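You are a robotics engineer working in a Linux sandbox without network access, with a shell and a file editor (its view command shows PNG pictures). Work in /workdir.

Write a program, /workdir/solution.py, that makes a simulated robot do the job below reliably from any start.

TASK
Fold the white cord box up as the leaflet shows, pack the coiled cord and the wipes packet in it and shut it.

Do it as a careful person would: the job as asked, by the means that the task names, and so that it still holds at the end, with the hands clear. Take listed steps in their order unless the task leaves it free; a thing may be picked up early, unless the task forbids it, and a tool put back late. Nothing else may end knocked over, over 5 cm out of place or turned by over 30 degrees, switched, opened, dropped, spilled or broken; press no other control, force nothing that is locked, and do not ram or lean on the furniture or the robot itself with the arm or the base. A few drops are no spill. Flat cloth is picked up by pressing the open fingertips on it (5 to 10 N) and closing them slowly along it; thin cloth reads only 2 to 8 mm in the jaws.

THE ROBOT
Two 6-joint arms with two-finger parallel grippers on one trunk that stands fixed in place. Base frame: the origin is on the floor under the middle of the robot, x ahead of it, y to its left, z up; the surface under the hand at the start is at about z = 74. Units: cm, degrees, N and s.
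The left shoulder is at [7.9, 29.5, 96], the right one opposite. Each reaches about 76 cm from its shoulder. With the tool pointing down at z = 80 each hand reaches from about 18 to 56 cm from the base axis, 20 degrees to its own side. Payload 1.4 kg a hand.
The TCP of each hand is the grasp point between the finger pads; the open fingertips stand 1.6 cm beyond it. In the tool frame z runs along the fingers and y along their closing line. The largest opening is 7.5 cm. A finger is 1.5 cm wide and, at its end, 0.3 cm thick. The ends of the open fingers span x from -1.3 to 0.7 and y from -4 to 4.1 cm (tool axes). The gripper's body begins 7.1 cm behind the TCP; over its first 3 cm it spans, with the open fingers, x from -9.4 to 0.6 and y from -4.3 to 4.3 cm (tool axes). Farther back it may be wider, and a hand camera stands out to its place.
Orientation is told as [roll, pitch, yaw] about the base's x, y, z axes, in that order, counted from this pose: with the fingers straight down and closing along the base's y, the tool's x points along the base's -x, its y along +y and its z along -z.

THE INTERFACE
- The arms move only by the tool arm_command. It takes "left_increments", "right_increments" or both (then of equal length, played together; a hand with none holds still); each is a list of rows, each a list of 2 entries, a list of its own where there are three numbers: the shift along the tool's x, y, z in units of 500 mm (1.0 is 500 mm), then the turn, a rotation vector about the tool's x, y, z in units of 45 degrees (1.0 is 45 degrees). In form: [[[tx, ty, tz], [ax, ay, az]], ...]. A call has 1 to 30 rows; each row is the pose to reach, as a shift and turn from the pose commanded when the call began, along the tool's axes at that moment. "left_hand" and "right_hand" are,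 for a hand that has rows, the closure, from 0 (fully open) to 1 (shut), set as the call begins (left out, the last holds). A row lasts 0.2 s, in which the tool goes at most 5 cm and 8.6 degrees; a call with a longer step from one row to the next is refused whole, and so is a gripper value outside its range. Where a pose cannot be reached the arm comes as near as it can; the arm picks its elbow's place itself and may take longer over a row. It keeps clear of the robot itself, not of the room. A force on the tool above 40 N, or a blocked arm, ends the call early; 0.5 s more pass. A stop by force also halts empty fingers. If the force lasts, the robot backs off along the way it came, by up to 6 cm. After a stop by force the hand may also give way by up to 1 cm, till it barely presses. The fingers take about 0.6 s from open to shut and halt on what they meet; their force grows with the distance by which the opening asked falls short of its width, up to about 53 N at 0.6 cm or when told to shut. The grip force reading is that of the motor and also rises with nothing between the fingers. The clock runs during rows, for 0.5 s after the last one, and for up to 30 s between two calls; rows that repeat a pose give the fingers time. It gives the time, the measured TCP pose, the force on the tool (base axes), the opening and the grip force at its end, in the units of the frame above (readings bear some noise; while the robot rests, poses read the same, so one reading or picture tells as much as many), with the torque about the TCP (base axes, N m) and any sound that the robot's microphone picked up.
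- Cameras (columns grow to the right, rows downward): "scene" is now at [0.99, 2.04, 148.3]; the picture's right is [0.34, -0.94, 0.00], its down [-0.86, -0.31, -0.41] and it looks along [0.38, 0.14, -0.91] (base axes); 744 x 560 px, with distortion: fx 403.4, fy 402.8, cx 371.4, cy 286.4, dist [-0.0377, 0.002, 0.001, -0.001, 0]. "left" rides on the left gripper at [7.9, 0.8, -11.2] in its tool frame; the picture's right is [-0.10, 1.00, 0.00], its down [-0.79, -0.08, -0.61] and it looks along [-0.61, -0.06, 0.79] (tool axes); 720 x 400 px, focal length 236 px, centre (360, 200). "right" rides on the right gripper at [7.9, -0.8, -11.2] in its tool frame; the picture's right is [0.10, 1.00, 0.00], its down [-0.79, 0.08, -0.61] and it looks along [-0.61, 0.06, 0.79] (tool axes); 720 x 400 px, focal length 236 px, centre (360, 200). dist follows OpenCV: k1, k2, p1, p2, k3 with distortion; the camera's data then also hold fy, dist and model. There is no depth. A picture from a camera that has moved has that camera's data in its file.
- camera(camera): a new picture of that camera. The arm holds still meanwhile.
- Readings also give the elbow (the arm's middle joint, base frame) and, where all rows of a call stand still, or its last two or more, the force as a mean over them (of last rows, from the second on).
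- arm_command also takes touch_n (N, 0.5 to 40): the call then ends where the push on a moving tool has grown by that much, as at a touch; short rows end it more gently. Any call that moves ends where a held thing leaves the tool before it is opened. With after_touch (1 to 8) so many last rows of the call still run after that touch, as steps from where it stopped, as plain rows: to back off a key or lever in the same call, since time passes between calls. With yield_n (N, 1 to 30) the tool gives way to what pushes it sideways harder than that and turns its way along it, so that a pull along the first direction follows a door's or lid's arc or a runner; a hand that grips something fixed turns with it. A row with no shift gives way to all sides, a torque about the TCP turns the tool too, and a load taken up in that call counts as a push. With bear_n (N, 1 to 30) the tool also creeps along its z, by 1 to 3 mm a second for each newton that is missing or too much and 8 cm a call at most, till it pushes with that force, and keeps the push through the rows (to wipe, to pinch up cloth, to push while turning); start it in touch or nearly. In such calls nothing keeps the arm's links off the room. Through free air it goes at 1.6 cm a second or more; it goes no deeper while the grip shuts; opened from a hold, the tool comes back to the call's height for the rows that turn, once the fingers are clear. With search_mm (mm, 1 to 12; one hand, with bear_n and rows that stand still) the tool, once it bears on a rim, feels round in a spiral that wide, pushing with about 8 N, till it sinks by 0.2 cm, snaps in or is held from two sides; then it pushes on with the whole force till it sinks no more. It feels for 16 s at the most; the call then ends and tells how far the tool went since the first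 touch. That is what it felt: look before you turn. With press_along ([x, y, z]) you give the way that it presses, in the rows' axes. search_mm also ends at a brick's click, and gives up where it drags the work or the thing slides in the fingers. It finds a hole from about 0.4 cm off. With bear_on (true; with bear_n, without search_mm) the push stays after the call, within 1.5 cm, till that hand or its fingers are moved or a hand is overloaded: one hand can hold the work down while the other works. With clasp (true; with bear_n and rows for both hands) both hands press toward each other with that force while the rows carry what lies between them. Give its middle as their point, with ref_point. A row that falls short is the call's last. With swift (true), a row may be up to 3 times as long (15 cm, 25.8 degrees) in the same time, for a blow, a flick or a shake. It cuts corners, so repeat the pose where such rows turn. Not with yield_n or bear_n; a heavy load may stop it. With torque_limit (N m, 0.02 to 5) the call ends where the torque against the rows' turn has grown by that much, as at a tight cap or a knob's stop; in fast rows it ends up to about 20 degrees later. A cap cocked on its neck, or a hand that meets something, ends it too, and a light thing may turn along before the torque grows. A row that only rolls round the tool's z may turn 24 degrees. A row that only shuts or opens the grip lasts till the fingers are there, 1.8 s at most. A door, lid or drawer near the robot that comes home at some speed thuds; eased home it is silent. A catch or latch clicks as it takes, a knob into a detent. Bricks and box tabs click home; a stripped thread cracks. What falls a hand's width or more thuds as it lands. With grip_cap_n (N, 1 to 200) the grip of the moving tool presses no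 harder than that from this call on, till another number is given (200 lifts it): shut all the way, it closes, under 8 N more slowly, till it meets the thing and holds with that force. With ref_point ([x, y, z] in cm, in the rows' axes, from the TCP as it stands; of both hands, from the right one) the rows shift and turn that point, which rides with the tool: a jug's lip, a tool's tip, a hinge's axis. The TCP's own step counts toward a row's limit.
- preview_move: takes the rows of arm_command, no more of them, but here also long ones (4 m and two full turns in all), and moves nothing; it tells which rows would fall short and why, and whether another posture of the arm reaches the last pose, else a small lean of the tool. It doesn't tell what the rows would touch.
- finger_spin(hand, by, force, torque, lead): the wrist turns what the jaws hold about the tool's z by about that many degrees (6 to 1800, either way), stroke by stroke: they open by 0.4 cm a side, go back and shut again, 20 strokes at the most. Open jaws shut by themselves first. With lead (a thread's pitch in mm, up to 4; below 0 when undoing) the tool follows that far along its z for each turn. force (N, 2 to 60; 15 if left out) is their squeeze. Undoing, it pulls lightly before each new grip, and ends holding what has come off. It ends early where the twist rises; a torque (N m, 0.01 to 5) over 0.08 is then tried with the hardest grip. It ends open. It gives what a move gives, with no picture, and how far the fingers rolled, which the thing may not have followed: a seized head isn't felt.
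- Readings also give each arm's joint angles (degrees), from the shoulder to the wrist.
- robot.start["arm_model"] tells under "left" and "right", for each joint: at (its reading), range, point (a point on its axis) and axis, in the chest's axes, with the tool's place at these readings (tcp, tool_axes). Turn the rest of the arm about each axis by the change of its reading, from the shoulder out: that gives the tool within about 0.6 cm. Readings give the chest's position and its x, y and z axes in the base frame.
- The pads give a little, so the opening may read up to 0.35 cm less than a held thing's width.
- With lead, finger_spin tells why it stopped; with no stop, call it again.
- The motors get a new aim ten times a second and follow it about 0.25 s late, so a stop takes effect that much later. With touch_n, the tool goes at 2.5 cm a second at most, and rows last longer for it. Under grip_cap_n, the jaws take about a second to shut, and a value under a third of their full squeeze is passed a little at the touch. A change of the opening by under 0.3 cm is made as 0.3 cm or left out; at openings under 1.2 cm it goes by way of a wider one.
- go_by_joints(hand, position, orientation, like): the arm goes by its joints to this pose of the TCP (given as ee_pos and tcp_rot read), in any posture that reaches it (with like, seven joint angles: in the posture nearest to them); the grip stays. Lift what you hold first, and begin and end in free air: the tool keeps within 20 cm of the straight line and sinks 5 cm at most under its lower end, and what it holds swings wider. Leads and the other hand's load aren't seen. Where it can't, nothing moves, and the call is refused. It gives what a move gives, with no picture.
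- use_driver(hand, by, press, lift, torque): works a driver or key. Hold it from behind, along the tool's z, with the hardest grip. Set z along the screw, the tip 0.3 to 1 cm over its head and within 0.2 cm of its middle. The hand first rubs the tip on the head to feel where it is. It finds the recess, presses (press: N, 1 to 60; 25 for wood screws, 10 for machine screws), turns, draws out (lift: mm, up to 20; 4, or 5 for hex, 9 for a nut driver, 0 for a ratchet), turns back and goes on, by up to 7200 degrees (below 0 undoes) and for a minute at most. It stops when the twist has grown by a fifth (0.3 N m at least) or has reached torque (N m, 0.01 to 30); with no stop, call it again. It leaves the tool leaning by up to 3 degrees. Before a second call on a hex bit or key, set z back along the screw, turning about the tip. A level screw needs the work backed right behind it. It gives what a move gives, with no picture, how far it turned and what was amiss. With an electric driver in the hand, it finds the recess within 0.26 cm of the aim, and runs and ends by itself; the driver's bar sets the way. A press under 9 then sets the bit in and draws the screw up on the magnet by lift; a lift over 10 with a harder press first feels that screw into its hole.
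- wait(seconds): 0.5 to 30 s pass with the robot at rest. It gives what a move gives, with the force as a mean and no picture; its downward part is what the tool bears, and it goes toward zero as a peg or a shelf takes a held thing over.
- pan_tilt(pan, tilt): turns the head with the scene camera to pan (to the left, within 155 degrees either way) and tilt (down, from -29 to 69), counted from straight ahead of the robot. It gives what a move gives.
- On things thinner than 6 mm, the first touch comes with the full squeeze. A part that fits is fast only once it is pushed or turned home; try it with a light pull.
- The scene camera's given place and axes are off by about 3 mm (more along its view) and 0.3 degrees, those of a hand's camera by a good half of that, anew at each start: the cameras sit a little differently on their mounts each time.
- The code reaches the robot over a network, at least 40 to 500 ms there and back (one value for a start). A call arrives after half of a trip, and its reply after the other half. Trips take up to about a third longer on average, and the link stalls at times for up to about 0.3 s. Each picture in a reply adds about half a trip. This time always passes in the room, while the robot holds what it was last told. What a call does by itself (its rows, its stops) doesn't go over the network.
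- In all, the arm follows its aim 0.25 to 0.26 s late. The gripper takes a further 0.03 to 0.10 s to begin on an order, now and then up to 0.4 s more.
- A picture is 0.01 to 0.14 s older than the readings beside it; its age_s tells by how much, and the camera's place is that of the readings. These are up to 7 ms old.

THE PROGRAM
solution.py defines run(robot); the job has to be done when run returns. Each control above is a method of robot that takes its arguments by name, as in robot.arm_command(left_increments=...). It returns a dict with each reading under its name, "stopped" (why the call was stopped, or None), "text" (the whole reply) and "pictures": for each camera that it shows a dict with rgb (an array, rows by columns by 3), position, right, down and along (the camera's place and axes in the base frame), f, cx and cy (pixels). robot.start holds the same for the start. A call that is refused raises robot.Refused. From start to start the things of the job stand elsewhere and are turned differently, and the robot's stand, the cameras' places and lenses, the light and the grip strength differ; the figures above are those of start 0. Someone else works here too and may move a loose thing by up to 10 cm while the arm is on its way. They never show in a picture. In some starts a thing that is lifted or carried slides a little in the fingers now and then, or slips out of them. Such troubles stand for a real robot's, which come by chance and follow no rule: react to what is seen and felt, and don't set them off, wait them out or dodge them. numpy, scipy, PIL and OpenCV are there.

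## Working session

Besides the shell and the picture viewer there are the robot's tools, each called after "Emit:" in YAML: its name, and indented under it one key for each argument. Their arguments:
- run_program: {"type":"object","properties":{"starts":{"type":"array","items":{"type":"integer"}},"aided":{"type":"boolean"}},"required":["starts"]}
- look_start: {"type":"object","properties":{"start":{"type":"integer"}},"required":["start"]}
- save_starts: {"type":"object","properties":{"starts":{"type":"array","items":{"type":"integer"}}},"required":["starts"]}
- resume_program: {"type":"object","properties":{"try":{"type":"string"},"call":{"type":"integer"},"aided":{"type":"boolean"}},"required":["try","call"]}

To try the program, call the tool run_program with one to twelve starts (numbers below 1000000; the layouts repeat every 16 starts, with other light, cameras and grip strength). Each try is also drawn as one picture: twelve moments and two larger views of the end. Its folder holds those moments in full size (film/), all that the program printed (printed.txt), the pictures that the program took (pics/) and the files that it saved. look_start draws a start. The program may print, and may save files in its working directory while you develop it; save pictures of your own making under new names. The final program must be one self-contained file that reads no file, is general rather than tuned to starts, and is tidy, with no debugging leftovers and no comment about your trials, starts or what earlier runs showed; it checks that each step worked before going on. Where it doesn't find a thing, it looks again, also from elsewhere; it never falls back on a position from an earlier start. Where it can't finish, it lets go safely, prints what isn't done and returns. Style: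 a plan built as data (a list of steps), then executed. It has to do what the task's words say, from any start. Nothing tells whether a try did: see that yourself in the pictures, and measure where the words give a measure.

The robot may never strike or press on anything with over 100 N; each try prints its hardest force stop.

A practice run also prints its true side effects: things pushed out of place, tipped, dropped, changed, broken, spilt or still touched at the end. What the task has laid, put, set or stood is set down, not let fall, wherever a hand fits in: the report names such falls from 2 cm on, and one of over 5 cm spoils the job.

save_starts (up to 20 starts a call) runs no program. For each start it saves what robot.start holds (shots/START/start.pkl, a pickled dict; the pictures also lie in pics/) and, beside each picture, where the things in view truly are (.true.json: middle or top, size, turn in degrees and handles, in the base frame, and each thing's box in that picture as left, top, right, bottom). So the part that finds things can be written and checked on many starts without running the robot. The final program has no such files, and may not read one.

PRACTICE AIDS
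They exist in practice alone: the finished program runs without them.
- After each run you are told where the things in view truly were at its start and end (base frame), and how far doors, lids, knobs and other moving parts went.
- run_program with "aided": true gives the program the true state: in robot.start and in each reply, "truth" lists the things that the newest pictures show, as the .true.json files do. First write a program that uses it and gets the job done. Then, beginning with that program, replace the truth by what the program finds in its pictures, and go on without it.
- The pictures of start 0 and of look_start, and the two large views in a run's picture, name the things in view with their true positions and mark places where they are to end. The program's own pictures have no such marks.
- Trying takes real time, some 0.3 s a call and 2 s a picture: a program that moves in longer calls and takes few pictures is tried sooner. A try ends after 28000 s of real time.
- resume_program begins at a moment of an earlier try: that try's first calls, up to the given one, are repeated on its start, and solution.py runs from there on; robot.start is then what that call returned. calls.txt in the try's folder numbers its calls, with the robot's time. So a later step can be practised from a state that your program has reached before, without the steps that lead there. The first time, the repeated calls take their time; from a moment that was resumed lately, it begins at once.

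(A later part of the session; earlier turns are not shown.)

```bash
cd /workdir && cat src/f_job.py
```

```text
# ---------------------------------------------------------------- the job
# Moves are written for the left hand, in the box frame; for the right hand they are mirrored.

OTHER = {"left": "right", "right": "left"}
MIRROR = np.diag([1.0, -1.0, 1.0])
FAR_CORNER = (-0.6, -0.17, 0)               # of the shut fingertips, in tool axes


def lean(roll=0, pitch=0, yaw=0):
    """Fingers down, then yawed, pitched (below 0: pointing ahead) and rolled (below 0: pointing inward)."""
    return turn((1, 0, 0), roll) @ turn((0, 1, 0), pitch) @ turn((0, 0, 1), yaw) @ DOWN


def polar(radius, degrees):
    return radius * np.array([np.cos(np.radians(degrees)), np.sin(np.radians(degrees))])


def steps(first, last, spacing):
    return np.linspace(first, last, int(np.ceil(abs(last - first) / spacing)) + 1)


def finger_corners(depth, opening=0.0):
    """Corners of the last depth cm of the fingers, from the middle of their tips, in tool axes."""
    return np.array([(x, s * (opening / 2 + 0.17 + 0.185 * h), -h)
                     for h in (0, depth) for x in (0.65, -0.6 - h) for s in (1, -1)])


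class Job:
    def __init__(self, rig):
        self.rig = rig
        self.box = None
        self.quarters = 0
        self.angles = {}

    # ------------------------------------------------------------ moving

    @property
    def frame(self):
        """The box frame, turned by quarters so that its first axis points away from the robot."""
        return self.box @ flat_pose(0, 0, -90 * self.quarters)

    def spot(self, side, tip, rotation, push=(0, 0, 0), offset=(0, 0, 0)):
        flip = np.eye(3) if side == "left" else MIRROR
        return Spot(self.frame @ finger_pose(flip @ tip, flip @ rotation @ flip, flip @ offset), self.frame[:3, :3] @ flip @ push)

    def go(self, side, *way, **options):
        """way: (tip, rotation[, push[, offset]]) for each spot."""
        self.rig.move({side: [self.spot(side, *spot) for spot in way]}, **options)

    def go_both(self, *way, **options):
        self.rig.move({side: [self.spot(side, *spot) for spot in way] for side in HANDS}, **options)

    def tip(self, side, offset=(0, 0, 0)):
        """Where the fingertips are, in the hand's own (mirrored) box frame."""
        flip = np.eye(3) if side == "left" else MIRROR
        return flip @ apply(inverse(self.frame) @ self.rig.arms[side].true_pose(), flip @ offset + (0, 0, TIP))

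    def ease(self, side):
        self.rig.move({side: [Spot(self.rig.target[side])]})

    def rise(self, side, height):
        """Stop pushing and go straight up till the fingertips are this high over the table."""
        self.ease(side)
        target = self.rig.target[side]
        up = max(0.0, TABLE_Z + height - apply(target, (0, 0, TIP))[2])
        self.follow(side, [self.within_reach(side, pose((0, 0, up)) @ target)], step=1.5)

    def withdraw(self, side, distance=8):
        """Stop pushing and draw the fingers back along themselves."""
        self.ease(side)
        self.follow(side, [self.within_reach(side, self.rig.target[side] @ pose((0, 0, -distance)))], step=1.5)

    def within_reach(self, side, tool):
        """The pose, leant about the fingertips toward the shoulder as far as it takes to reach it."""
        tip = apply(tool, (0, 0, TIP))
        axis = np.cross(tip - self.rig.arms[side].points[0], (0, 0, 1))
        for angle in range(0, 40, 2):
            leant = hinge_pose(tip, axis, angle) @ tool
            if self.reachable(side, leant):
                return leant
        raise Failure("the %s arm cannot reach %s" % (side, np.round(tip)))

    def reach_down(self, side, tool, opening, height=6):
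        """Come down on a pose from above, with the fingers open."""
        self.rise(side, 8)
        self.follow(side, [self.within_reach(side, pose((0, 0, height)) @ tool), tool], grips={side: opening})
        self.rig.settle(side, within=0.2)

    def hold(self, side, u, v, rotation, force=20, height=7):
        """Press the card to the table with the shut fingertips."""
        self.rise(side, height)
        self.go(side, ((u, v, height), rotation), ((u, v, 2), rotation), grips={side: 0})
        self.go(side, ((u, v, 0.2), rotation), step=0.5)
        self.go(side, ((u, v, 0.3), rotation, (0, 0, -force)))

    # ------------------------------------------------------------ folding

    def carry_blank(self, goal):
        """Clasp the flat blank by its two side edges and set it down at the goal."""
        u, v, upright, push = 4.0, 13.27, lean(-5), (0, -8, 0)
        self.go_both(((u, v + 1, 7), upright), ((u, v + 1, 1.5), upright), grips={side: 0 for side in HANDS})
        self.rig.settle(*HANDS, within=0.2)
        self.go_both(((u, v + 0.7, 0), upright, (0, 0, -2)), ((u, v, 0), upright, (0, -8, -2)), ((u, v, 1.2), upright, push), step=0.4)
        ways = {side: [] for side in HANDS}
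        for self.box in between(self.box, goal, 0.8, 2):
            for side in HANDS:
                ways[side].append(self.spot(side, (u, v, 1.2), upright, push))
        self.rig.move(ways)
        self.go_both(((u, v, 0.3), upright, push), ((u, v + 0.3, 0.3), upright), ((u, v + 1, 0.6), upright), step=0.4)
        self.go_both(((u, v + 1, 7), upright))
        self.locate()

    def pry_side(self, side):
        """Lift the side's cut edge by friction, and turn a fingertip in under it."""
        u, v, push = 4.0, 13.1, (0, -8, 0)
        slant = turn((0, 0, 1), -20)
        self.rise(side, 7)
        self.go(side, ((u, v + 1.5, 7), slant @ DOWN, (0, 0, 0), FAR_CORNER),
                ((u, v + 1, 2), slant @ DOWN, (0, 0, 0), FAR_CORNER), grips={side: 0})
        self.rig.settle(side, within=0.2)
        self.go(side, ((u, v + 0.6, 0), slant @ DOWN, (0, 0, -2), FAR_CORNER),
                ((u, v, 0), slant @ DOWN, (0, -8, -2), FAR_CORNER),
                ((u, v, 2), slant @ DOWN, push, FAR_CORNER), step=0.4)
        note(self, side)
        self.go(side, ((u, v, 2), slant @ lean(0, -30), push, FAR_CORNER),
                ((u, v, 2), slant @ lean(-36, -30), push, FAR_CORNER),
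                ((u, v, 2), lean(-36, -30), push, FAR_CORNER),
                ((u, v, 2), lean(-50, -30), push, FAR_CORNER), swing=3)
        note(self, side)
        self.go(side, ((u - 2, v - 0.5, 1.8), lean(-56, -25), (0, -6, 0), FAR_CORNER),
                ((u - 5, v - 1.5, 1.3), lean(-60, -10), (0, -4, 0), FAR_CORNER),
                ((0, v - 2.3, 1.0), lean(-60), (0, -3, 0)),
                ((1, v - 2.3, 1.0), lean(-60)), step=0.4, swing=3)
        note(self, side)

    def fold_side(self, side):
        other = OTHER[side]
        if other + " side" in self.angles:
            self.hold(other, 4.0, 7.5, lean(), 14)
        else:
            self.hold(other, 4.5, 12.8, lean(-10), 14)
        self.pry_side(side)
        self.hold(other, 0, 2, lean(-20))
        self.locate()
        note(self, side)

        def at(angle, force):
            v, w = polar(3.3, angle) + polar(0.45, angle - 90)
            return (0, 8.42 + v, max(0.15 + w, 0.3)), lean(-55 + angle / 15), (0, *polar(force, angle + 90))
        self.go(side, *[at(angle, 5) for angle in steps(15, 145, 10)], step=0.6)
        note(self, side)
        self.rig.robot.wait(seconds=15)
        self.go(side, *[at(angle, 0) for angle in steps(135, 55, 10)], step=0.8)
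        self.angles[side + " side"] = 80
        self.rise(side, 7)

    def reachable(self, side, tool):
        arm = self.rig.arms[side]
        return arm.joints_for(tool, arm.aim)[1] < 0.1

    def follow(self, side, tools, **options):
        self.rig.move({side: [Spot(tool) for tool in tools]}, **options)

    def ear_grip(self, name, angle, side_angle=86, hand_angle=0, flipped=False):
        """The tool pose that pinches an ear from above. Flipped, the fingers' sloping edges face its hinge."""
        wall, end, _ = name.split()
        ahead, outward = 1 if end == "back" else -1, SIGN[wall]
        hand_angle = max(angle, hand_angle)
        axes, panel = (self.box @ panel_poses({wall + " side": side_angle, name: a})[name] for a in (hand_angle, angle))
        radial, up = ahead * axes[:3, 0], outward * axes[:3, 1]
        tilt = 5 if flipped else np.interp(hand_angle, (100, 160), (0, 15))
        rotation = np.c_[-radial, np.cross(up, radial), -up] @ turn((0, 1, 0), tilt) @ turn((0, 0, 1), 180 * flipped)
        return finger_pose(apply(panel, (ahead * 10.1, outward * (10.7 if flipped else 10.1), CARD / 2)), rotation)

    def fold_ear(self, side, name, flipped=False):
        """Pinch an ear and turn it far round, for it springs half way back."""
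        def at(angle, hand_angle=0):
            return self.ear_grip(name, angle, 86, hand_angle, flipped)
        above = pose((0, 0, 6))
        self.rise(side, 8)
        first = next(angle for angle in range(0, 60, 3)
                     if all(self.reachable(side, tool) for tool in (above @ at(0, angle), at(0, angle), at(angle))))
        self.follow(side, [above @ at(60), above @ at(0, first), at(0, first)], grips={side: 5})
        self.rig.settle(side, within=0.2)
        self.follow(side, [at(first)], grips={side: 0}, step=0.4, rest=3, grip_cap_n=200)
        note(self, side, 'pinched %d' % first)
        self.follow(side, [at(angle) for angle in steps(first, 120, 8)])
        last = next(angle for angle in range(165, 120, -3) if self.reachable(side, at(angle)))
        self.follow(side, [at(angle) for angle in steps(120, last, 8)])
        self.rig.robot.wait(seconds=10)
        note(self, side, 'last %d' % last)
        self.follow(side, [at(angle) for angle in steps(last, 84 if 'front' in name else 93, 8)])
        self.rig.grip({side: 2.5})
        self.rise(side, 8)
        self.angles[name] = 92
        note(self, side)

    def fold_back_ear(self, side):
        self.hold(OTHER[side], 16, 6.5, lean(-25), 16)
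        self.locate()
        self.fold_ear(side, side + " back ear")

    def fold_front_ears(self):
        self.hold("left", 0, 15, lean(-20), 16)
        self.locate()
        self.fold_ear("right", "left front ear")
        self.fold_ear("right", "right front ear", flipped=True)

    def take_by_side(self, side, wall, u, flipped=False):
        """Pinch a standing side wall from above; gives the tool's pose in the box frame."""
        panel = panel_poses({wall + " side": 86})[wall + " side"]
        along, up = panel[:3, 0], SIGN[wall] * panel[:3, 1]
        rotation = np.c_[-along, np.cross(up, along), -up] @ turn((0, 0, 1), 180 * flipped) @ turn((0, 1, 0), -15)
        grip = finger_pose(apply(panel, (u, SIGN[wall] * 10.4, CARD / 2)), rotation)
        self.reach_down(side, self.box @ grip, 3.5)
        self.rig.grip({side: 0}, grip_cap_n=200)
        note(self, side, "took")
        return grip

    def slide_box(self, goal):
        self.rise("left", 12)
        self.go("left", ((0, 24, 14), lean()))
        self.locate()
        grip = self.take_by_side("right", "right", 0)
        self.follow("right", [pose((0, 0, 0.4)) @ box @ grip for box in [self.box] + between(self.box, goal, 1.5, 4)], step=1.5)
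        note(self, "right")
        self.follow("right", [goal @ grip], step=0.8)
        self.rig.grip({"right": 3})
        self.rise("right", 8)
        self.quarters = round(np.degrees(np.arctan2(goal[1, 0], goal[0, 0])) / 90)
        self.locate()

    def roll_front_wall(self):
        side = "right"
        self.rise(side, 8)
        self.go(side, ((2, 19, 8), lean(-30)), ((2, 19, 2.5), lean(-52)), grips={side: 0})
        self.rise("left", 8)
        self.locate()
        grip = self.take_by_side("left", "right", 2.0, flipped=True)
        tilts = [self.box @ hinge_pose(np.array([0, 8.42, 0]), (1, 0, 0), -angle) @ grip for angle in steps(0, 16, 4)]
        self.follow("left", tilts)
        note(self, side, 'lifted')
        self.go(side, ((2, 17, 1.0), lean(-52)), ((2, 14, 1.0), lean(-52)), step=1.0)
        note(self, side, 'under')
        self.follow("left", tilts[:0:-1])
        self.rig.grip({"left": 3})
        self.hold("left", -1.5, 1.5, lean(-25), height=8)
        self.locate()
        note(self, side, 'held')

    def roll2(self):
        side = "right"

        def rising(angle):
            y, w = polar(8.6, angle) + polar(0.4, angle - 90)
            return (0, 6.27 + y, 0.15 + w), lean(np.interp(angle, (15, 60, 85), (-50, -32, -5))), (0, *polar(2, angle + 90))
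        self.go(side, *[rising(angle) for angle in steps(15, 83, 8)], step=0.8)
        note(self, side, 'up')

        def rolling(front, top, inner):
            """The leading fingertip on the inner wall, and the opening at which the other one backs the front wall."""
            u, _, w = apply(panel_poses({"front wall": front, "wall top": top, "inner wall": inner})["inner wall"], (-15.1, 0, -0.1))
            opening = 6.75 + u if top + inner > 110 else 5.8
            return self.spot(side, (0, -u, w - 0.3 * min(1, top / 60)), lean(-3), (0, 0, 0), (0, -opening / 2 - 0.1, 0)).pose, opening
        self.rig.move({side: [Spot(rolling(82, 5, 5)[0], self.rig.arms[side].push)]}, {side: 5.8}, step=0.8)
        note(self, side, 'open')
        for state in ((92, 15, 10), (92, 35, 12), (92, 55, 13), (91, 70, 12), (91, 82, 10), 0, (88, 70, 8), (78, 60, 4), (68, 55, 2), (75, 62, 4), (83, 75, 9), (85, 86, 12), (86, 92, 14), (88, 92, 25), (88, 92, 40), (88, 92, 55), (88, 92, 66)):
            if not state:
                self.rig.robot.wait(seconds=10)
                continue
            ok = self.rig.force_to(side, *rolling(*state), limit=14, within=0.25)
            note(self, side, '%s %d %s' % (state, ok, self.rig.arms[side].push.round(0)))
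        ck(self, 'rolled')
        for opening, z in ((1.8, 1.8), (1.4, 1.8), (1.1, 1.8), (1.1, 1.2), (0.8, 1.2), (0.8, 0.6)):
            ok = self.rig.force_to(side, self.spot(side, (0, 5.93, z), lean()).pose, opening, limit=20)
            note(self, side, '%s %s %d %s' % (opening, z, ok, self.rig.arms[side].push.round(0)))
        self.ease(side)
        self.rig.grip({side: 3})
        note(self, side, 'opened')
        self.rise(side, 12)
        note(self, side, 'free')

    def take_by_front(self, side="right"):
        grip = inverse(self.box) @ self.spot(side, (0, 5.9, 2.0), lean()).pose
        self.reach_down(side, self.box @ grip, 4)
        self.rig.grip({side: 0}, grip_cap_n=20)
        note(self, side, "took")
        return grip

    def raise_lid(self, goal):
        side = "left"
        self.locate()
        grip = self.take_by_front()
        self.follow("right", [pose((0, 0, 0.3)) @ box @ grip for box in [self.box] + between(self.box, goal, 1.5, 4)], step=1.5)
        self.box = goal
        self.rise(side, 8)
        self.go(side, ((0, 30, 8), lean(-30)), ((0, 29, 2.5), lean(-50)), grips={side: 0})
        tilts = [self.box @ hinge_pose(np.array([-6.4, 0, 0]), (0, 1, 0), -angle) @ grip for angle in steps(0, 10, 3)]
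        self.follow("right", tilts)
        note(self, side, 'tilted')
        self.go(side, ((0, 27, 1.0), lean(-50)), ((0, 24, 1.0), lean(-50)), step=1.0)
        self.follow("right", tilts[:0:-1])
        self.rig.grip({"right": 3.5}, grip_cap_n=200)
        self.hold("right", -1.5, -1, lean(-20), height=8)
        self.locate()
        note(self, side, 'held')

        def rising(angle, force=1.5):
            y, w = polar(17.6, angle) + polar(0.4, angle - 90)
            return (0, 6.23 + y, 0.15 + w), lean(np.interp(angle, (10, 60, 95), (-50, -45, -35))), (0, *polar(force, angle + 90))
        self.go(side, *[rising(angle) for angle in steps(8, 97, 5)], step=1.2)
        note(self, side, 'up')
        self.rig.robot.wait(seconds=15)
        self.go(side, *[rising(angle, 0) for angle in steps(92, 42, 5)], step=1.2)
        note(self, side, 'back')

    def wing_grip(self, wall, angle, back, hand_angle=0):
        name, outward = wall + " lid wing", SIGN[wall]
        hand_angle = max(angle, hand_angle)
        axes, panel = (self.box @ panel_poses({"back wall": back, name: a})[name] for a in (hand_angle, angle))
        radial, up = outward * axes[:3, 1], axes[:3, 0]
        rotation = np.c_[-radial, np.cross(up, radial), -up] @ turn((0, 1, 0), np.interp(hand_angle, (100, 160), (0, 12)))
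        return finger_pose(apply(panel, (18.6, outward * 10.4, CARD / 2)), rotation)

    def fold_wing(self, wall, rest):
        side, name = "left", wall + " lid wing"

        def at(angle, back=65, hand_angle=0):
            return self.wing_grip(wall, angle, back, hand_angle)
        behind = pose((0, 0, -7))
        first = next(angle for angle in range(0, 60, 3)
                     if all(self.reachable(side, tool) for tool in (at(0, rest, angle) @ behind, at(0, rest, angle), at(angle, rest))))
        self.follow(side, [self.rig.target[side] @ pose((0, 0, -4))])
        self.follow(side, [at(0, rest, 70) @ pose((0, 0, -9)), at(0, rest, first) @ behind, at(0, rest, first)], grips={side: 6})
        self.rig.settle(side, within=0.2)
        note(self, side, 'at')
        self.follow(side, [at(first, rest)], grips={side: 0}, step=0.4, rest=3, grip_cap_n=200)
        note(self, side, 'pinched %d' % first)
        self.follow(side, [at(angle, np.interp(angle, (first, 90), (rest, 65))) for angle in steps(first, 120, 8)])
        last = next(angle for angle in range(153, 120, -3) if self.reachable(side, at(angle)))
        self.follow(side, [at(angle) for angle in steps(120, last, 8)])
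        self.rig.robot.wait(seconds=15)
        note(self, side, 'last %d' % last)
        self.follow(side, [at(angle, np.interp(angle, (88, last), (rest, 65))) for angle in steps(last, 88, 8)])
        self.rig.grip({side: 3})
        self.follow(side, [self.rig.target[side] @ pose((0, 0, -5))])
        note(self, side)

    def flap_grip(self, angle, back):
        panel = self.box @ panel_poses({"back wall": back, "lid flap": angle})["lid flap"]
        up, across = panel[:3, 0], panel[:3, 1]
        return finger_pose(apply(panel, (23.9, 0, CARD / 2)), np.c_[across, np.cross(across, up), -up])

    def fold_flap(self, rest):
        side = "left"
        at = self.flap_grip
        self.follow(side, [at(30, rest) @ pose((0, 0, -8)), at(0, rest) @ pose((0, 0, -5)), at(0, rest)], grips={side: 5})
        self.rig.settle(side, within=0.2)
        self.rig.grip({side: 0}, grip_cap_n=200)
        note(self, side, 'pinched')
        for a, b in ((40, 40), (80, 32), (102, 26)):
            self.follow(side, [at(a, b)], step=1, swing=4)
            note(self, side, '%d' % a)
        self.follow(side, [at(80, 32), at(58, rest)], step=1, swing=4)
        self.rig.grip({side: 3})
        self.follow(side, [self.rig.target[side] @ pose((0, 0, -5))])
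        note(self, side)

    def squeeze_flap(self, rest):
        side = "left"

        def at(back, angle, opening, lift=0):
            """The leading fingertip on the flap, the fingers along the lid."""
            u, _, w = apply(panel_poses({"back wall": back, "lid flap": angle})["lid flap"], (25.6, 0, -0.1 - lift))
            return self.spot(side, (0, u, w), lean(min(back - 90, -20)), (0, 0, 0), (0, -opening / 2 - 0.1, 0)).pose
        self.follow(side, [at(rest, 58, 5.5, 4), at(rest, 58, 5.5, 0.5)], grips={side: 5.5})
        for back, angle, opening in ((55, 62, 5.5), (62, 68, 5.5), (66, 80, 5.5), (66, 95, 5.0), (66, 110, 4.0), (66, 125, 3.1), (66, 140, 2.5), (66, 155, 1.8), (66, 170, 0.9), (66, 180, 0)):
            ok = self.rig.force_to(side, at(back, angle, opening), opening, limit=12, within=0.3)
            note(self, side, '%s %d %s' % ((back, angle), ok, self.rig.arms[side].push.round(0)))

    def shut(self):
        side = "left"

        def at(back, angle, radius, roll, opening):
            """The rear finger's pad on the lid."""
            u, _, w = apply(panel_poses({"back wall": back, "lid": angle})["lid"], (10.92 + radius, 0, -0.05))
            return self.spot(side, (0, u, w), lean(roll), (0, 0, 0), (0, opening / 2, 0)).pose
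        self.ease(side)
        self.withdraw("right", 12)
        self.go("right", ((0, 12, 9), lean(-55)), ((0, 8, 3.5), lean(-55)), ((0, 6.7, 3.5), lean(-55)), step=1.5)
        note(self, side, 'stop')
        for back, angle in ((75, 6), (85, 10), (90, 15), (90, 25)):
            self.rig.move({side: [Spot(at(back, angle, 8.6, back + angle - 90, 0.6), (0, 0, -2))]}, step=0.6)
            note(self, side, str((back, angle)))
        for state in ((32, 8.3, 22, 2.0), (38, 8.0, 16, 3.6), (44, 7.6, 10, 4.6), (52, 7.3, 5, 4.6), (60, 7, 0, 4.3), (67, 7, 3, 4.3), (74, 7, 8, 4.3), (78, 7, 4, 6), (84, 7, 0, 7), (91, 7, 0, 7)):
            ok = self.rig.force_to(side, at(90, *state), state[-1], limit=10, within=0.3)
            note(self, side, '%s %d %s' % (state, ok, self.rig.arms[side].push.round(0)))
            if state[0] == 74:
                self.withdraw("right", 10)
        ck(self, 'down')
        self.ease(side)
        for angle in (85, 75, 60):
            self.follow(side, [at(90, angle, 7, 0, 7)], step=0.5)
            note(self, side, str(angle))

    def shift_box(self, goal):
        self.withdraw("right", 10)
        self.locate()
        grip = self.take_by_front()
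        self.follow("right", [pose((0, 0, 0.3)) @ box @ grip for box in [self.box] + between(self.box, goal, 1.5, 4)], step=1.5)
        self.follow("right", [goal @ grip])
        self.rig.grip({"right": 3.5}, grip_cap_n=200)
        self.rise("right", 8)
        self.locate()

    def take_thing(self, side, tool, opening):
        self.reach_down(side, tool, opening)
        self.rig.grip({side: 0}, grip_cap_n=12)
        note(self, side, "took")
        self.rise(side, 8)

    def put_thing(self, side, tool, opening):
        self.follow(side, [self.within_reach(side, pose((0, 0, 7)) @ tool)])
        self.follow(side, [tool], step=1.0)
        self.rig.grip({side: opening})
        self.rise(side, 8)
```

```bash
cd /workdir && cat src/a_geom.py src/b_arm.py src/c_card.py src/d_see.py src/e_rig.py
```

```text
"""Fold the cord box as its leaflet shows, pack the cord and the wipes, and shut it."""
import re

import cv2
import numpy as np
from scipy.ndimage import map_coordinates
from scipy.optimize import least_squares
from scipy.spatial.transform import Rotation

HANDS = ("left", "right")
SIGN = {"left": 1, "right": -1}
TABLE_Z = 74.0
TIP = 1.65                                  # fingertips beyond the TCP, cm
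DOWN = np.diag([-1.0, 1.0, -1.0])           # tool axes with the fingers straight down


class Failure(Exception):
    """A step could not be done."""


# ---------------------------------------------------------------- poses (4 x 4, cm)

def turn(axis, degrees):
    """Rotation matrix about an axis."""
    x, y, z = np.asarray(axis, float) / np.linalg.norm(axis)
    k = np.array([[0, -z, y], [z, 0, -x], [-y, x, 0]])
    a = np.radians(degrees)
    return np.eye(3) + np.sin(a) * k + (1 - np.cos(a)) * k @ k


def from_rotvec(degrees):
    size = np.linalg.norm(degrees)
    return turn(degrees, size) if size > 1e-9 else np.eye(3)


def to_rotvec(matrix):
    return np.degrees(cv2.Rodrigues(np.ascontiguousarray(matrix))[0].ravel()) if np.trace(matrix) < 2.99 \
        else np.degrees([matrix[2, 1] - matrix[1, 2], matrix[0, 2] - matrix[2, 0], matrix[1, 0] - matrix[0, 1]]) / 2


def pose(position=(0, 0, 0), rotation=None):
    out = np.eye(4)
    out[:3, 3] = position
    if rotation is not None:
        out[:3, :3] = rotation
    return out


def small_pose(x):
    """Pose from a rotation vector (degrees) and a shift."""
    return pose(x[3:6], from_rotvec(x[:3]))


def flat_pose(x, y, yaw, z=0.0):
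    return pose((x, y, z), turn((0, 0, 1), yaw))


def hinge_pose(point, axis, degrees):
    rotation = turn(axis, degrees)
    return pose(point - rotation @ point, rotation)


def inverse(a):
    return pose(-a[:3, :3].T @ a[:3, 3], a[:3, :3].T)


def apply(a, points):
    return np.asarray(points, float) @ a[:3, :3].T + a[:3, 3]


def rpy(roll, pitch, yaw):
    return Rotation.from_euler("xyz", [roll, pitch, yaw], degrees=True).as_matrix() @ DOWN


def to_rpy(rotation):
    return Rotation.from_matrix(rotation @ DOWN).as_euler("xyz", degrees=True)


def between(a, b, step, swing):
    """Poses from a (left out) to b, at most step cm and swing degrees apart."""
    spin = to_rotvec(a[:3, :3].T @ b[:3, :3])
    shift = b[:3, 3] - a[:3, 3]
    n = max(1, int(np.ceil(max(np.linalg.norm(shift) / step, np.linalg.norm(spin) / swing) - 1e-6)))
    return [pose(a[:3, 3] + shift * i / n, a[:3, :3] @ from_rotvec(spin * i / n)) for i in range(1, n + 1)]


# ---------------------------------------------------------------- one arm

JOINTS = [0, 1, 3, 4, 5, 6]                 # the readings' joints that really move
FRICTION = np.array([0.40, 1.25, 0.85, 0.70, 0.62, 0.65])   # degrees a joint trails its command
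STIFFNESS = np.array([80.0, 80.0, 80.0, 10.0, 10.0, 10.0])  # N m a radian
TRAIL_BIAS = np.array([0.0, 0.0, -0.2, 0.0, 0.0, 0.0])
# Prior spread of: joint offsets (6), base turn and shift (6), tool turn and shift (6), backlash (6)
ERROR_SPREAD = np.array([2, 3, 3, 3, 3, 3, .7, 1.2, .7, 1.5, 1, 1, 1.5, .5, 2, .25, .25, .25, .25, .05, .05, .1, .1, .15])


class Arm:
    """Kinematics of one arm, and the learned difference between its readings and its true pose."""

    def __init__(self, side, start):
        model = start["arm_model"][side]
        chest = pose(start["chest position"], np.array(start["chest axes"], float).T)
        self.side = side
        self.zero = np.array(model["at"], float)[JOINTS]
        self.limits = np.array(model["range"], float)[JOINTS]
        self.points = apply(chest, np.array(model["point"])[JOINTS])
        self.axes = np.array(model["axis"], float)[JOINTS] @ chest[:3, :3].T
        self.axes /= np.linalg.norm(self.axes, axis=1)[:, None]
        self.home = chest @ pose(model["tcp"], Rotation.from_matrix(np.array(model["tool_axes"]).T).as_matrix())
        self.cross = np.array([[[0, -z, y], [z, 0, -x], [-y, x, 0]] for x, y, z in self.axes])
        self.cross2 = self.cross @ self.cross
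        self.error = np.zeros(len(ERROR_SPREAD))
        self.to_fingers = np.eye(4)         # from the tool as its camera implies it to the real fingers
        self.sightings = []
        self.play = np.zeros(6)             # the side, -1 to 1, from which each joint came
        self.lead = np.zeros(6)             # how far each joint's command is ahead of its aim
        self.push = np.zeros(3)             # the force that the fingertips are to exert
        self.q = None
        self.read(start)
        self.command = self.reading
        self.aim = self.q.copy()

    def read(self, reply):
        self.reading = pose(reply[self.side + "_ee_pos"], rpy(*reply[self.side + "_tcp_rot"]))
        q = self.solve(self.reading, np.array(reply[self.side + "_joint angles"], float)[JOINTS], margin=-9)[0]
        if self.q is not None:
            self.play = np.clip(self.play + (q - self.q) / 0.3, -1, 1)
        self.q = q
        self.width = reply[self.side + "_gripper_width"]
        self.force = np.array(reply[self.side + "_ft_force"], float)

    def chain(self, q):
        """The nominal tool pose, and each joint's point and axis."""
        angles = np.radians(q - self.zero)
        turns = np.eye(3) + np.sin(angles)[:, None, None] * self.cross + (1 - np.cos(angles))[:, None, None] * self.cross2
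        rotation, shift, points, axes = np.eye(3), np.zeros(3), [], []
        for point, axis, step in zip(self.points, self.axes, turns):
            points.append(rotation @ point + shift)
            axes.append(rotation @ axis)
            rotation = rotation @ step
            shift = points[-1] - rotation @ point
        return pose(shift, rotation) @ self.home, np.array(points), np.array(axes)

    def solve(self, target, seed, margin=2.5):
        """Joint angles for a nominal pose, and by how much (cm) they miss it."""
        q = np.array(seed, float)
        for _ in range(40):
            tool, points, axes = self.chain(q)
            gap = np.r_[target[:3, 3] - tool[:3, 3], 0.2 * to_rotvec(target[:3, :3] @ tool[:3, :3].T)]
            if np.linalg.norm(gap) < 2e-3:
                break
            jacobian = np.r_[np.radians(np.cross(axes, tool[:3, 3] - points).T), 0.2 * axes.T]
            step = np.linalg.solve(jacobian.T @ jacobian + 1e-4 * np.eye(6), jacobian.T @ gap)
            moved = np.clip(q + step * min(1, 25 / np.abs(step).max()), self.limits[:, 0] + margin, self.limits[:, 1] - margin)
            if np.abs(moved - q).max() < 1e-3:
                break
            q = moved
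        return q, np.linalg.norm(gap)

    def base_error(self, error):
        return pose(self.points[0]) @ small_pose(error[6:12]) @ pose(-self.points[0])

    def seen_pose(self, q, play, error):
        return self.base_error(error) @ self.chain(q + error[:6] - error[18:] * play)[0] @ small_pose(error[12:18])

    def true_pose(self):
        return self.seen_pose(self.q, self.play, self.error) @ self.to_fingers

    def joints_for(self, target, seed):
        """Joint readings at which the real fingers are at the target (backlash aside), and the miss."""
        nominal = inverse(self.base_error(self.error)) @ target @ inverse(small_pose(self.error[12:18]) @ self.to_fingers)
        offset = self.error[:6]
        self.limits += offset[:, None]
        q, miss = self.solve(nominal, seed + offset)
        self.limits -= offset[:, None]
        return q - offset, miss

    def learn(self):
        """Fit the error model to all sightings: (joints, play, seen tool pose, weight matrix)."""
        def misfit(x):
            error = x * ERROR_SPREAD
            rows = [x]
            for q, play, seen, weight in self.sightings:
                gap = inverse(seen) @ self.seen_pose(q, play, error)
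                rows.append(weight @ np.r_[to_rotvec(gap[:3, :3]), gap[:3, 3]])
            return np.concatenate(rows)
        fit = least_squares(misfit, self.error / ERROR_SPREAD, loss="soft_l1", f_scale=2.0, max_nfev=12)
        self.error = fit.x * ERROR_SPREAD

    def commands(self, path, pushes):
        """Nominal poses to command so that the real fingers follow the path and push, soft joints and all."""
        out = []
        for target, self.push in zip(path, pushes):
            q, miss = self.joints_for(target, self.aim)
            if miss > 0.25:
                raise Failure("the %s arm cannot reach %s" % (self.side, np.round(target[:3, 3], 1)))
            self.lead = np.clip(self.lead + (q - self.aim) * FRICTION / 0.15, -FRICTION, FRICTION)
            self.aim = q
            out.append(self.command_now())
        return out

    def command_now(self):
        tool, points, axes = self.chain(self.aim)
        torque = np.cross(axes, apply(tool, (0, 0, TIP)) - points) @ self.push / 100
        q = self.aim + self.lead + TRAIL_BIAS + self.error[18:] * np.clip(self.lead / FRICTION, -1, 1) \
            + np.degrees(torque / STIFFNESS)
        return self.chain(np.clip(q, self.limits[:, 0] + 0.7, self.limits[:, 1] - 0.7))[0]

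    def tip_stiffness(self):
        """Force at the fingertips for each cm that they are pushed aside."""
        tool, points, axes = self.chain(self.aim)
        levers = np.cross(axes, apply(tool, (0, 0, TIP)) - points)
        return np.linalg.inv(levers.T @ (levers / STIFFNESS[:, None]) / 100)

    def correct(self):
        """The next command that takes the joints from where they stick to their aim."""
        gap = self.aim + self.error[18:] * self.play - self.q
        for j in range(6):
            if abs(gap[j]) > 0.06:
                same_way = gap[j] * self.lead[j] > 0
                self.lead[j] = self.lead[j] + gap[j] if same_way else np.sign(gap[j]) * FRICTION[j] * 0.95
        self.lead = np.clip(self.lead, -2.5 * FRICTION, 2.5 * FRICTION)
        return self.command_now()


# ---------------------------------------------------------------- the card
# Box frame: origin on the table under the middle of the floor panel; u toward the lid, v to the left, w up.

CARD = 0.3


def mirrored(half):
    return half + [(u, -v) for u, v in reversed(half)]


def make_panels():
    """name: (parent, hinge point, hinge axis, outline while flat)"""
    panels = {
        "floor": (None, (0, 0), (1, 0), mirrored([(6.23, 8.42), (-6.27, 8.42)])),
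        "front wall": ("floor", (-6.27, 0), (0, 1), mirrored([(-6.27, 8.55), (-11.0, 8.55)])),
        "wall top": ("front wall", (-11.0, 0), (0, 1), mirrored([(-11.0, 8.15), (-11.68, 8.15)])),
        "inner wall": ("wall top", (-11.68, 0), (0, 1), mirrored(
            [(-11.68, 8.15), (-16.13, 7.9), (-16.13, 6.25), (-16.43, 6.1), (-16.43, 3.1), (-16.13, 2.95)])),
        "back wall": ("floor", (6.23, 0), (0, -1), mirrored([(10.92, 8.42), (6.23, 8.42)])),
        "lid": ("back wall", (10.92, 0), (0, -1), mirrored([(22.5, 7.95), (10.92, 7.95)])),
        "lid flap": ("lid", (22.5, 0), (0, -1), mirrored([(26.55, 6.33), (22.5, 7.53)])),
    }
    for side, s in SIGN.items():
        def outline(points):
            return [(u, s * v) for u, v in points][::s]
        panels[side + " side"] = ("floor", (0, s * 8.42), (s, 0), outline(
            [(5.9, 8.42), (5.9, 13.12), (-5.92, 13.12), (-5.92, 8.42)]))
        panels[side + " front ear"] = (side + " side", (-5.92, 0), (0, 1), outline(
            [(-5.92, 8.7), (-5.92, 12.96), (-9.75, 12.96), (-11.85, 11.92), (-11.85, 8.7)]))
        panels[side + " back ear"] = (side + " side", (5.9, 0), (0, -1), outline(
            [(11.54, 8.7), (11.54, 11.93), (9.45, 12.96), (5.9, 12.96), (5.9, 8.7)]))
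        panels[side + " lid wing"] = ("lid", (0, s * 7.95), (s, 0), outline(
            [(22.0, 7.95), (20.52, 11.9), (16.15, 11.9), (14.3, 11.05), (12.55, 9.75), (11.85, 8.7), (11.65, 7.95)]))
    return panels


PANELS = make_panels()


def panel_poses(angles):
    """Where each panel is in the box frame at these fold angles (degrees; left out: flat)."""
    poses = {}
    for name, (parent, point, axis, _) in PANELS.items():
        poses[name] = np.eye(4) if parent is None else \
            poses[parent] @ hinge_pose(np.array([*point, CARD / 2]), (*axis, 0), angles.get(name, 0.0))
    return poses


def rim_samples(spacing=0.45):
    """Points along the blank's cut edge: panel name -> (points, outward normals)."""
    outlines = {name: np.array(panel[3], np.float32) for name, panel in PANELS.items()}
    samples = {}
    for name, outline in outlines.items():
        points, normals = [], []
        for a, b in zip(outline, np.roll(outline, -1, axis=0)):
            length = float(np.linalg.norm(b - a))
            along = (b - a) / length
            normal = np.array([along[1], -along[0]])
            for s in np.arange(0.3, length - 0.25, spacing):
                beyond = tuple(float(x) for x in a + along * s + 0.1 * normal)
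                if all(cv2.pointPolygonTest(other, beyond, False) < 0 for other in outlines.values()):
                    points.append([*(a + along * s), CARD * 2 / 3])
                    normals.append([*normal, 0])
        if points:
            samples[name] = np.array(points, float), np.array(normals, float)
    return samples


RIM = rim_samples()


# ---------------------------------------------------------------- pictures

class View:
    """A picture, its camera, and which pixels look like card or like the mat."""

    def __init__(self, picture):
        axes = np.array([picture["right"], picture["down"], picture["along"]], float).T
        self.pose = pose(picture["position"], Rotation.from_matrix(axes).as_matrix())
        self.focal = np.array([picture["f"], picture.get("fy", picture["f"])], float)
        self.centre = np.array([picture["cx"], picture["cy"]], float)
        self.dist = np.array(picture.get("dist", np.zeros(5)), float)
        self.rgb = np.asarray(picture["rgb"])
        image = self.rgb.astype(np.float32)
        self.grey = (image[..., 1] + image[..., 2]) / 2
        smooth = cv2.GaussianBlur(image, (0, 0), 0.8)
        self.colour = smooth / np.percentile(smooth.reshape(-1, 3), 96, axis=0)
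        red, green, blue = self.colour.transpose(2, 0, 1)
        self.mat = ((red > 1.2 * blue) & (red > 0.2) & (green < 0.75)).astype(np.float32)
        self.card = (self.colour.min(axis=2) > 0.6).astype(np.float32)

    def distort(self, x, y):
        k1, k2, p1, p2, k3 = self.dist
        r = np.minimum(x * x + y * y, 4.0)
        gain = 1 + r * (k1 + r * (k2 + r * k3))
        return x * gain + 2 * p1 * x * y + p2 * (r + 2 * x * x), y * gain + p1 * (r + 2 * y * y) + 2 * p2 * x * y

    def project(self, points, camera=None):
        local = apply(inverse(self.pose if camera is None else camera), points)
        depth = np.maximum(local[..., 2], 0.5)
        return np.stack(self.distort(local[..., 0] / depth, local[..., 1] / depth), -1) * self.focal + self.centre

    def on_plane(self, pixels, z):
        """The points at height z that these pixels show."""
        seen = (np.asarray(pixels, float) - self.centre) / self.focal
        ideal = seen.copy()
        for _ in range(6):
            ideal += seen - np.stack(self.distort(ideal[..., 0], ideal[..., 1]), -1)
        rays = np.concatenate([ideal, np.ones(ideal.shape[:-1] + (1,))], -1) @ self.pose[:3, :3].T
        return self.pose[:3, 3] + rays * ((z - self.pose[2, 3]) / rays[..., 2])[..., None]

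    def sample(self, image, pixels):
        return map_coordinates(image, [pixels[..., 1], pixels[..., 0]], order=1, mode="nearest")

    def inside(self, pixels, border=1):
        height, width = self.grey.shape
        return ((pixels > border) & (pixels < (width - 1 - border, height - 1 - border))).all(axis=-1)

    def find_edges(self, pixels, normals, reach):
        """Along each normal, the nearby step from card to mat: (offset in pixels, found)."""
        steps = np.arange(-reach - 4, reach + 4.01, 0.5)
        line = pixels[:, None] + normals[:, None] * steps[None, :, None]
        grey = self.sample(self.grey, line)
        drop = (grey[:, 6:-10] - grey[:, 10:-6]) * (self.sample(self.card, line)[:, 2:-14] > 0.5) \
            * (self.sample(self.mat, line)[:, 14:-2] > 0.5) * self.inside(line)[:, 8:-8]
        best = drop.argmax(axis=1)
        rows = np.arange(len(best))
        window = best[:, None] + np.arange(2, 15)
        slope = np.maximum(-np.diff(grey[rows[:, None], window], axis=1), 0) ** 2 + 1e-9
        offset = (slope * (steps[window[:, :-1]] + 0.25)).sum(axis=1) / slope.sum(axis=1)
        return offset, drop[rows, best] > 15


def rim_points(angles, names=None):
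    """Points on the card's cut edge in the box frame, with a second point along the edge and a third outside it."""
    poses = panel_poses(angles)
    parts = [[apply(poses[name], points + 0.05 * shift) for shift in (0, np.cross(normals, (0, 0, 1)), normals)]
             for name, (points, normals) in RIM.items() if names is None or name in names]
    return np.concatenate(parts, axis=1)


def fit_edges(view, draw, spread, reaches):
    """Fit parameters x (prior: 0 +- spread) so that the pixels draw(x) lie on the card's edge.

    Gives x, its information matrix and the number of edge points that agree."""
    x = np.zeros(len(spread))
    for reach in reaches:
        pixels, along, outside = draw(x)
        along = along - pixels
        normals = np.c_[along[:, 1], -along[:, 0]] / (np.linalg.norm(along, axis=1)[:, None] + 1e-9)
        normals *= np.sign(((outside - pixels) * normals).sum(axis=1))[:, None]
        offset, found = view.find_edges(pixels, normals, reach)
        edge, normals = (pixels + normals * offset[:, None])[found], normals[found]
        noise = max(0.5, reach / 4)

        def misfit(x):
            return np.r_[((draw(x)[0][found] - edge) * normals).sum(axis=1) / noise, x / spread]
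        fit = least_squares(misfit, x, loss="cauchy", x_scale=spread, max_nfev=15)
        x = fit.x
    return x, fit.jac.T @ fit.jac, int((np.abs(fit.fun[:found.sum()]) < 2).sum())


# ---------------------------------------------------------------- both arms and the cameras

def finger_pose(tip, rotation, offset=(0, 0, 0)):
    """Tool pose that puts the fingertips' middle (plus an offset in tool axes) at a point."""
    return pose(np.asarray(tip, float) - rotation @ (np.array([0, 0, TIP]) + offset), rotation)


class Spot:
    """A pose of the real fingers, and the force that they exert there."""

    def __init__(self, tool, push=(0, 0, 0)):
        self.pose = tool
        self.push = np.asarray(push, float)


class Rig:
    """Moves the real fingers to poses in the room, and takes pictures."""

    def __init__(self, robot):
        self.robot = robot
        self.arms = {side: Arm(side, robot.start) for side in HANDS}
        self.target = {side: arm.true_pose() for side, arm in self.arms.items()}
        self.reply = robot.start
        self.carrying = False               # whether it matters when a held thing leaves the jaws

    def take(self, reply):
        self.reply = reply
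        for arm in self.arms.values():
            arm.read(reply)

    def send(self, commands, grips=None, **options):
        """Play lists of nominal poses, one list a hand."""
        count = max(len(rows) for rows in commands.values())
        rows = {side: poses + poses[-1:] * (count - len(poses)) for side, poses in commands.items()}
        last = {side: self.arms[side].command for side in rows}
        fine = {side: [] for side in rows}
        for i in range(count):
            parts = {side: between(last[side], rows[side][i], 4.8, 8.2) for side in rows}
            for side, part in parts.items():
                fine[side] += part + part[-1:] * (max(map(len, parts.values())) - len(part))
                last[side] = rows[side][i]
        while any(fine.values()):
            call = dict(options)
            for side, poses in fine.items():
                steps = [inverse(self.arms[side].command) @ row for row in poses[:30]]
                call[side + "_increments"] = [[(step[:3, 3] / 50).tolist(), (to_rotvec(step[:3, :3]) / 45).tolist()]
                                              for step in steps]
                if grips and side in grips:
                    call[side + "_hand"] = float(np.clip(1 - grips[side] / 7.5, 0, 1))
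                self.arms[side].command = poses[:30][-1]
            self.take(self.robot.arm_command(**call))
            stopped = self.reply["stopped"] or next((line for line in self.reply["text"].split("\n") if "out of reach" in line), None)
            if not stopped:
                fine = {side: poses[30:] for side, poses in fine.items()}
                continue
            reset = HANDS if self.reply["stopped"] else list(fine)
            fine = {side: fine.get(side, [self.arms[side].command] * 30) for side in reset}
            for side in reset:
                self.arms[side].command = self.arms[side].reading
            if "left the tool" not in stopped or self.carrying:
                for side in reset:
                    arm = self.arms[side]
                    arm.aim, arm.lead, arm.push = arm.q.copy(), np.zeros(6), np.zeros(3)
                    self.target[side] = arm.true_pose()
                raise Failure("a move was cut short: " + stopped)
            row = int(re.search(r"row (\d+)", stopped).group(1))
            return self.send({side: poses[row - 1:] if side in commands else poses[:1] for side, poses in fine.items()}, grips, **options)

    def move(self, ways, grips=None, step=2.5, swing=6.0, rest=0, **options):
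        """Take each hand through its list of spots. grips: opening in cm, set as the move begins."""
        commands = {}
        for side, way in ways.items():
            arm, last = self.arms[side], self.target[side]
            path, pushes = [], [arm.push]
            for spot in way:
                part = between(last, spot.pose, step, swing)
                part += part[-1:] * (int(np.linalg.norm(spot.push - pushes[-1]) / 3) + 1 - len(part))
                path += part
                pushes += list(np.linspace(pushes[-1], spot.push, len(part) + 1)[1:])
                last = spot.pose
            commands[side] = arm.commands(path, pushes[1:])
            commands[side] += commands[side][-1:] * rest
            self.target[side] = last
        self.send(commands, grips, **options)

    def grip(self, grips, **options):
        """Open or shut the fingers, and wait till they have come to rest."""
        for _ in range(6):
            before = {side: self.arms[side].width for side in grips}
            self.send({side: [self.arms[side].command] * 3 for side in grips}, grips, **options)
            widths = {side: self.arms[side].width for side in grips}
            if all(abs(widths[side] - grips[side]) < 0.35 or abs(widths[side] - before[side]) < 0.05 for side in grips):
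                break

    def settle(self, *sides, within=0.08):
        """In free air, nudge the joints till the fingertips are at their target."""
        for _ in range(5):
            off = [side for side in sides if np.linalg.norm(self.tip_error(side)) > within]
            if not off:
                break
            self.send({side: [self.arms[side].correct()] * 2 for side in off})

    def force_to(self, side, tool, grip=None, limit=18, within=0.2, rounds=4):
        """Take the fingertips to a pose against the card's spring, pushing as hard as it takes. Tells if they got there."""
        arm = self.arms[side]
        push = arm.push
        for _ in range(rounds):
            self.move({side: [Spot(tool, push)]}, None if grip is None else {side: grip}, step=0.5)
            error = self.tip_error(side)
            if np.linalg.norm(error) < within:
                return True
            more = -1.5 * np.linalg.solve(np.linalg.inv(arm.tip_stiffness()) + 0.03 * np.eye(3), error)
            push = push + more * min(1, 4 / np.linalg.norm(more))
            push *= min(1, limit / np.linalg.norm(push))
        return False

    def tip_error(self, side):
        return apply(self.arms[side].true_pose(), (0, 0, TIP)) - apply(self.target[side], (0, 0, TIP))

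    def view(self, camera):
        return View(self.robot.camera(camera=camera)["pictures"][camera])

    def sight(self, side, points, coarse=True):
        """Take a hand picture of known edge points in the room and keep it as a sighting of that hand."""
        arm = self.arms[side]
        self.take(self.robot.wait(seconds=0.5))
        view = self.view(side)
        mount = inverse(arm.reading) @ view.pose
        guess = arm.seen_pose(arm.q, arm.play, arm.error)
        x, information, agreeing = fit_edges(
            view, lambda x: view.project(points, guess @ small_pose(x) @ mount),
            np.array([4, 4, 4, 1, 1, 1.0]), (30, 20, 10, 5, 3, 2) if coarse else (10, 5, 3, 2))
        if agreeing < 40:
            return None
        covariance = 4 * np.linalg.inv(information) + np.diag([0.12, 0.12, 0.12, 0.05, 0.05, 0.05]) ** 2
        arm.sightings.append((arm.q, arm.play, guess @ small_pose(x), np.linalg.cholesky(np.linalg.inv(covariance)).T))
        arm.learn()
        return x
```

```bash
cd /workdir && cat src/x_common.py head.py && cat mos.py
```

```text
import pickle, time
np.set_printoptions(precision=2, suppress=True, linewidth=200)
SHORT={'left side':'Ls','right side':'Rs','left front ear':'Lf','right front ear':'Rf','left back ear':'Lb','right back ear':'Rb','front wall':'F','wall top':'T','inner wall':'I','back wall':'B','lid':'D','left lid wing':'Lw','right lid wing':'Rw','lid flap':'P'}
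QUIET=set()
def truth_box(truth):
    T={t['name'][15:]:t for t in truth if t['name'].startswith('white cord box')}
    a=[];b=[]
    for n,p in (('left side',(0,8.42)),('right side',(0,-8.42)),('front wall',(-6.27,0)),('back wall',(6.23,0))):
        if n in T: a.append(p);b.append(T[n]['pivot'][:2])
    a.append((0,0));b.append(T['']['centre'][:2])
    a=np.array(a);b=np.array(b);A=a-a.mean(0);B=b-b.mean(0)
    yaw=np.degrees(np.arctan2((A[:,0]*B[:,1]-A[:,1]*B[:,0]).sum(),(A*B).sum()))
    c=b.mean(0)-turn((0,0,1),yaw)[:2,:2]@a.mean(0)
    return c[0],c[1],yaw
def tell(rig,label=''):
    tr=rig.reply.get('truth')
    s=label
    if tr:
        T={t['name'][15:]:t for t in tr if t['name'].startswith('white cord box')}
        s+=' | '+' '.join('%s%.0f'%(SHORT[n],T[n]['now']) for n in SHORT if n in T and abs(T[n]['now'])>1.5 and n not in QUIET)
        if '' in T: s+=' | %.1f %.1f %.1f y%.1f t%s'%(*T['']['centre'],truth_box(tr)[2],T['']['tilt'])
    print(s)
def hand(rig,side,box):
    a=rig.arms[side]
    return '%s tip %s err %s F %s w %.2f'%(side[0],apply(inverse(box)@a.true_pose(),(0,0,TIP)),box[:3,:3].T@rig.tip_error(side),a.force.round(0),a.width)
def calibrate(rig,robot):
    rig.move({s:[Spot(pose((30,35*SIGN[s],100),DOWN))] for s in HANDS},{s:7.5 for s in HANDS},step=4)
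    rig.take(robot.pan_tilt(pan=3,tilt=60))
    rig.view('scene');rig.take(robot.wait(seconds=0.5))
    x,y,yaw=truth_box(rig.reply['truth']); box=flat_pose(x,y,yaw,TABLE_Z)
    pts=apply(box,rim_points({}))
    for side in HANDS:
        s=SIGN[side]
        for i,(tip,o) in enumerate((((2,6,9),(0,0,0)),((6,10,4),(-35,0,0)),((-3,9,4),(-25,-10,-40)),((2,2,4),(-20,0,30)),((-4,3,4),(-10,-15,0)),((9,6,4),(-10,-20,-20)))):
            rig.move({side:[Spot(box@finger_pose((tip[0],s*tip[1],tip[2]),rpy(s*o[0],o[1],s*o[2])))]},step=4)
            print(side,rig.sight(side,pts,coarse=i<1))
        print(rig.arms[side].error)
        rig.move({side:[Spot(box@finger_pose((0,s*16,12),DOWN))]},{side:0},step=4)
    rig.view('scene')
    return box
def save_state(rig,box):
    pickle.dump((rig.arms,rig.target,box),open('state.pkl','wb'))
class Counted:
    def __init__(s,robot,n=0): s.r=robot;s.n=n;s.start=robot.start;s.Refused=robot.Refused
    def __getattr__(s,k):
        f=getattr(s.r,k)
        def g(**kw):
            s.n+=1
            r=f(**kw)
            for l in r['text'].split('\n'):
                if re.search('sound|heard|click|thud|crack|microph',l): print('   SOUND',s.n,l[:150])
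            if r.get('stopped'): print('   STOP',s.n,r['stopped'][:110])
            return r
        return g
def checkpoint(rig,name,extra):
    rig.take(rig.robot.wait(seconds=0.5))
    st=dict(arms={s:a.__dict__ for s,a in rig.arms.items()},target=rig.target,extra=extra,n=rig.robot.n)
    pickle.dump(st,open('ck_%s.pkl'%name,'wb'))
def restore(robot):
    import base64,zlib
    st=pickle.loads(zlib.decompress(base64.b64decode(STATE)))
    rig=Rig.__new__(Rig);rig.robot=Counted(robot,st['n']);rig.arms={};rig.target=st['target'];rig.reply=robot.start;rig.carrying=False
    for s,d in st['arms'].items():
        rig.arms[s]=Arm.__new__(Arm);rig.arms[s].push=np.zeros(3);rig.arms[s].__dict__.update(d)
    return rig,st['extra']
def note(job,side=None,label=""):
    rig=job.rig
    tell(rig,label+('' if side is None else ' %s %s F%s w%.1f'%(side[0],job.tip(side).round(1),rig.arms[side].force.round(0),rig.arms[side].width)))
def true_locate(self):
    self.rig.view('scene');self.rig.take(self.rig.robot.wait(seconds=0.5))
    self.box=flat_pose(*truth_box(self.rig.reply['truth']),TABLE_Z)
if not hasattr(Job,'locate'): Job.locate=true_locate
def ang(job):
    return {t['name'][15:]:t['now'] for t in job.rig.reply['truth'] if 'now' in t and t['name'].startswith('white cord box')}
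def ck(job,name):
    checkpoint(job.rig,name,{k:v for k,v in job.__dict__.items() if k!='rig'});note(job,None,'['+name+']')
def run(robot):
    if STATE: rig,extra=restore(robot)
    else:
        rig=Rig(Counted(robot));extra=calibrate(rig,rig.robot)
    job=Job(rig)
    if isinstance(extra,dict): job.__dict__.update(extra)
    else: job.box=extra
    try: exp(job)
    except Failure as e: print('FAIL',e);note(job)
def prev(job,side,*spots):
    arm=job.rig.arms[side];rows=[];seed=arm.aim
    for sp in spots:
        q,miss=arm.joints_for(job.spot(side,*sp).pose,seed);seed=q
        if miss>0.2: return 'K'
        st=inverse(arm.command)@arm.chain(q)[0]
        rows.append([(st[:3,3]/50).tolist(),(to_rotvec(st[:3,:3])/45).tolist()])
    t=job.rig.robot.preview_move(**{side+'_increments':rows})['text']
    import re
    m=re.findall(r'short by ([\d.]+) cm',t)
    return ('B' if 'body' in t else 'O' if 'other' in t else 'x')+m[-1] if m else 'ok'
def thing(job,name):
    job.rig.view('scene');job.rig.take(job.rig.robot.wait(seconds=0.5))
    t=[t for t in job.rig.reply['truth'] if t['name']==name][0];print(name,t['centre'],t['yaw'],t['tilt']);return t
import sys,glob
from PIL import Image,ImageDraw
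# usage: mos.py cols scale files...
cols=int(sys.argv[1]);sc=float(sys.argv[2]);F=sys.argv[3:]
ims=[]
for f in F:
    im=Image.open(f).convert('RGB')
    if im.size==(720,400): im=im.rotate(180)
    im=im.resize((int(im.width*sc),int(im.height*sc)),Image.LANCZOS); ImageDraw.Draw(im).text((3,3),f.split('/')[-1],fill=(255,255,0)); ims.append(im)
w=max(i.width for i in ims);rows=[ims[k:k+cols] for k in range(0,len(ims),cols)]
H=sum(max(i.height for i in r) for r in rows)
out=Image.new('RGB',(w*cols,H));y=0
for r in rows:
    for k,i in enumerate(r): out.paste(i,(k*w,y))
    y+=max(i.height for i in r)
out.save('/workdir/v/a.png')
```

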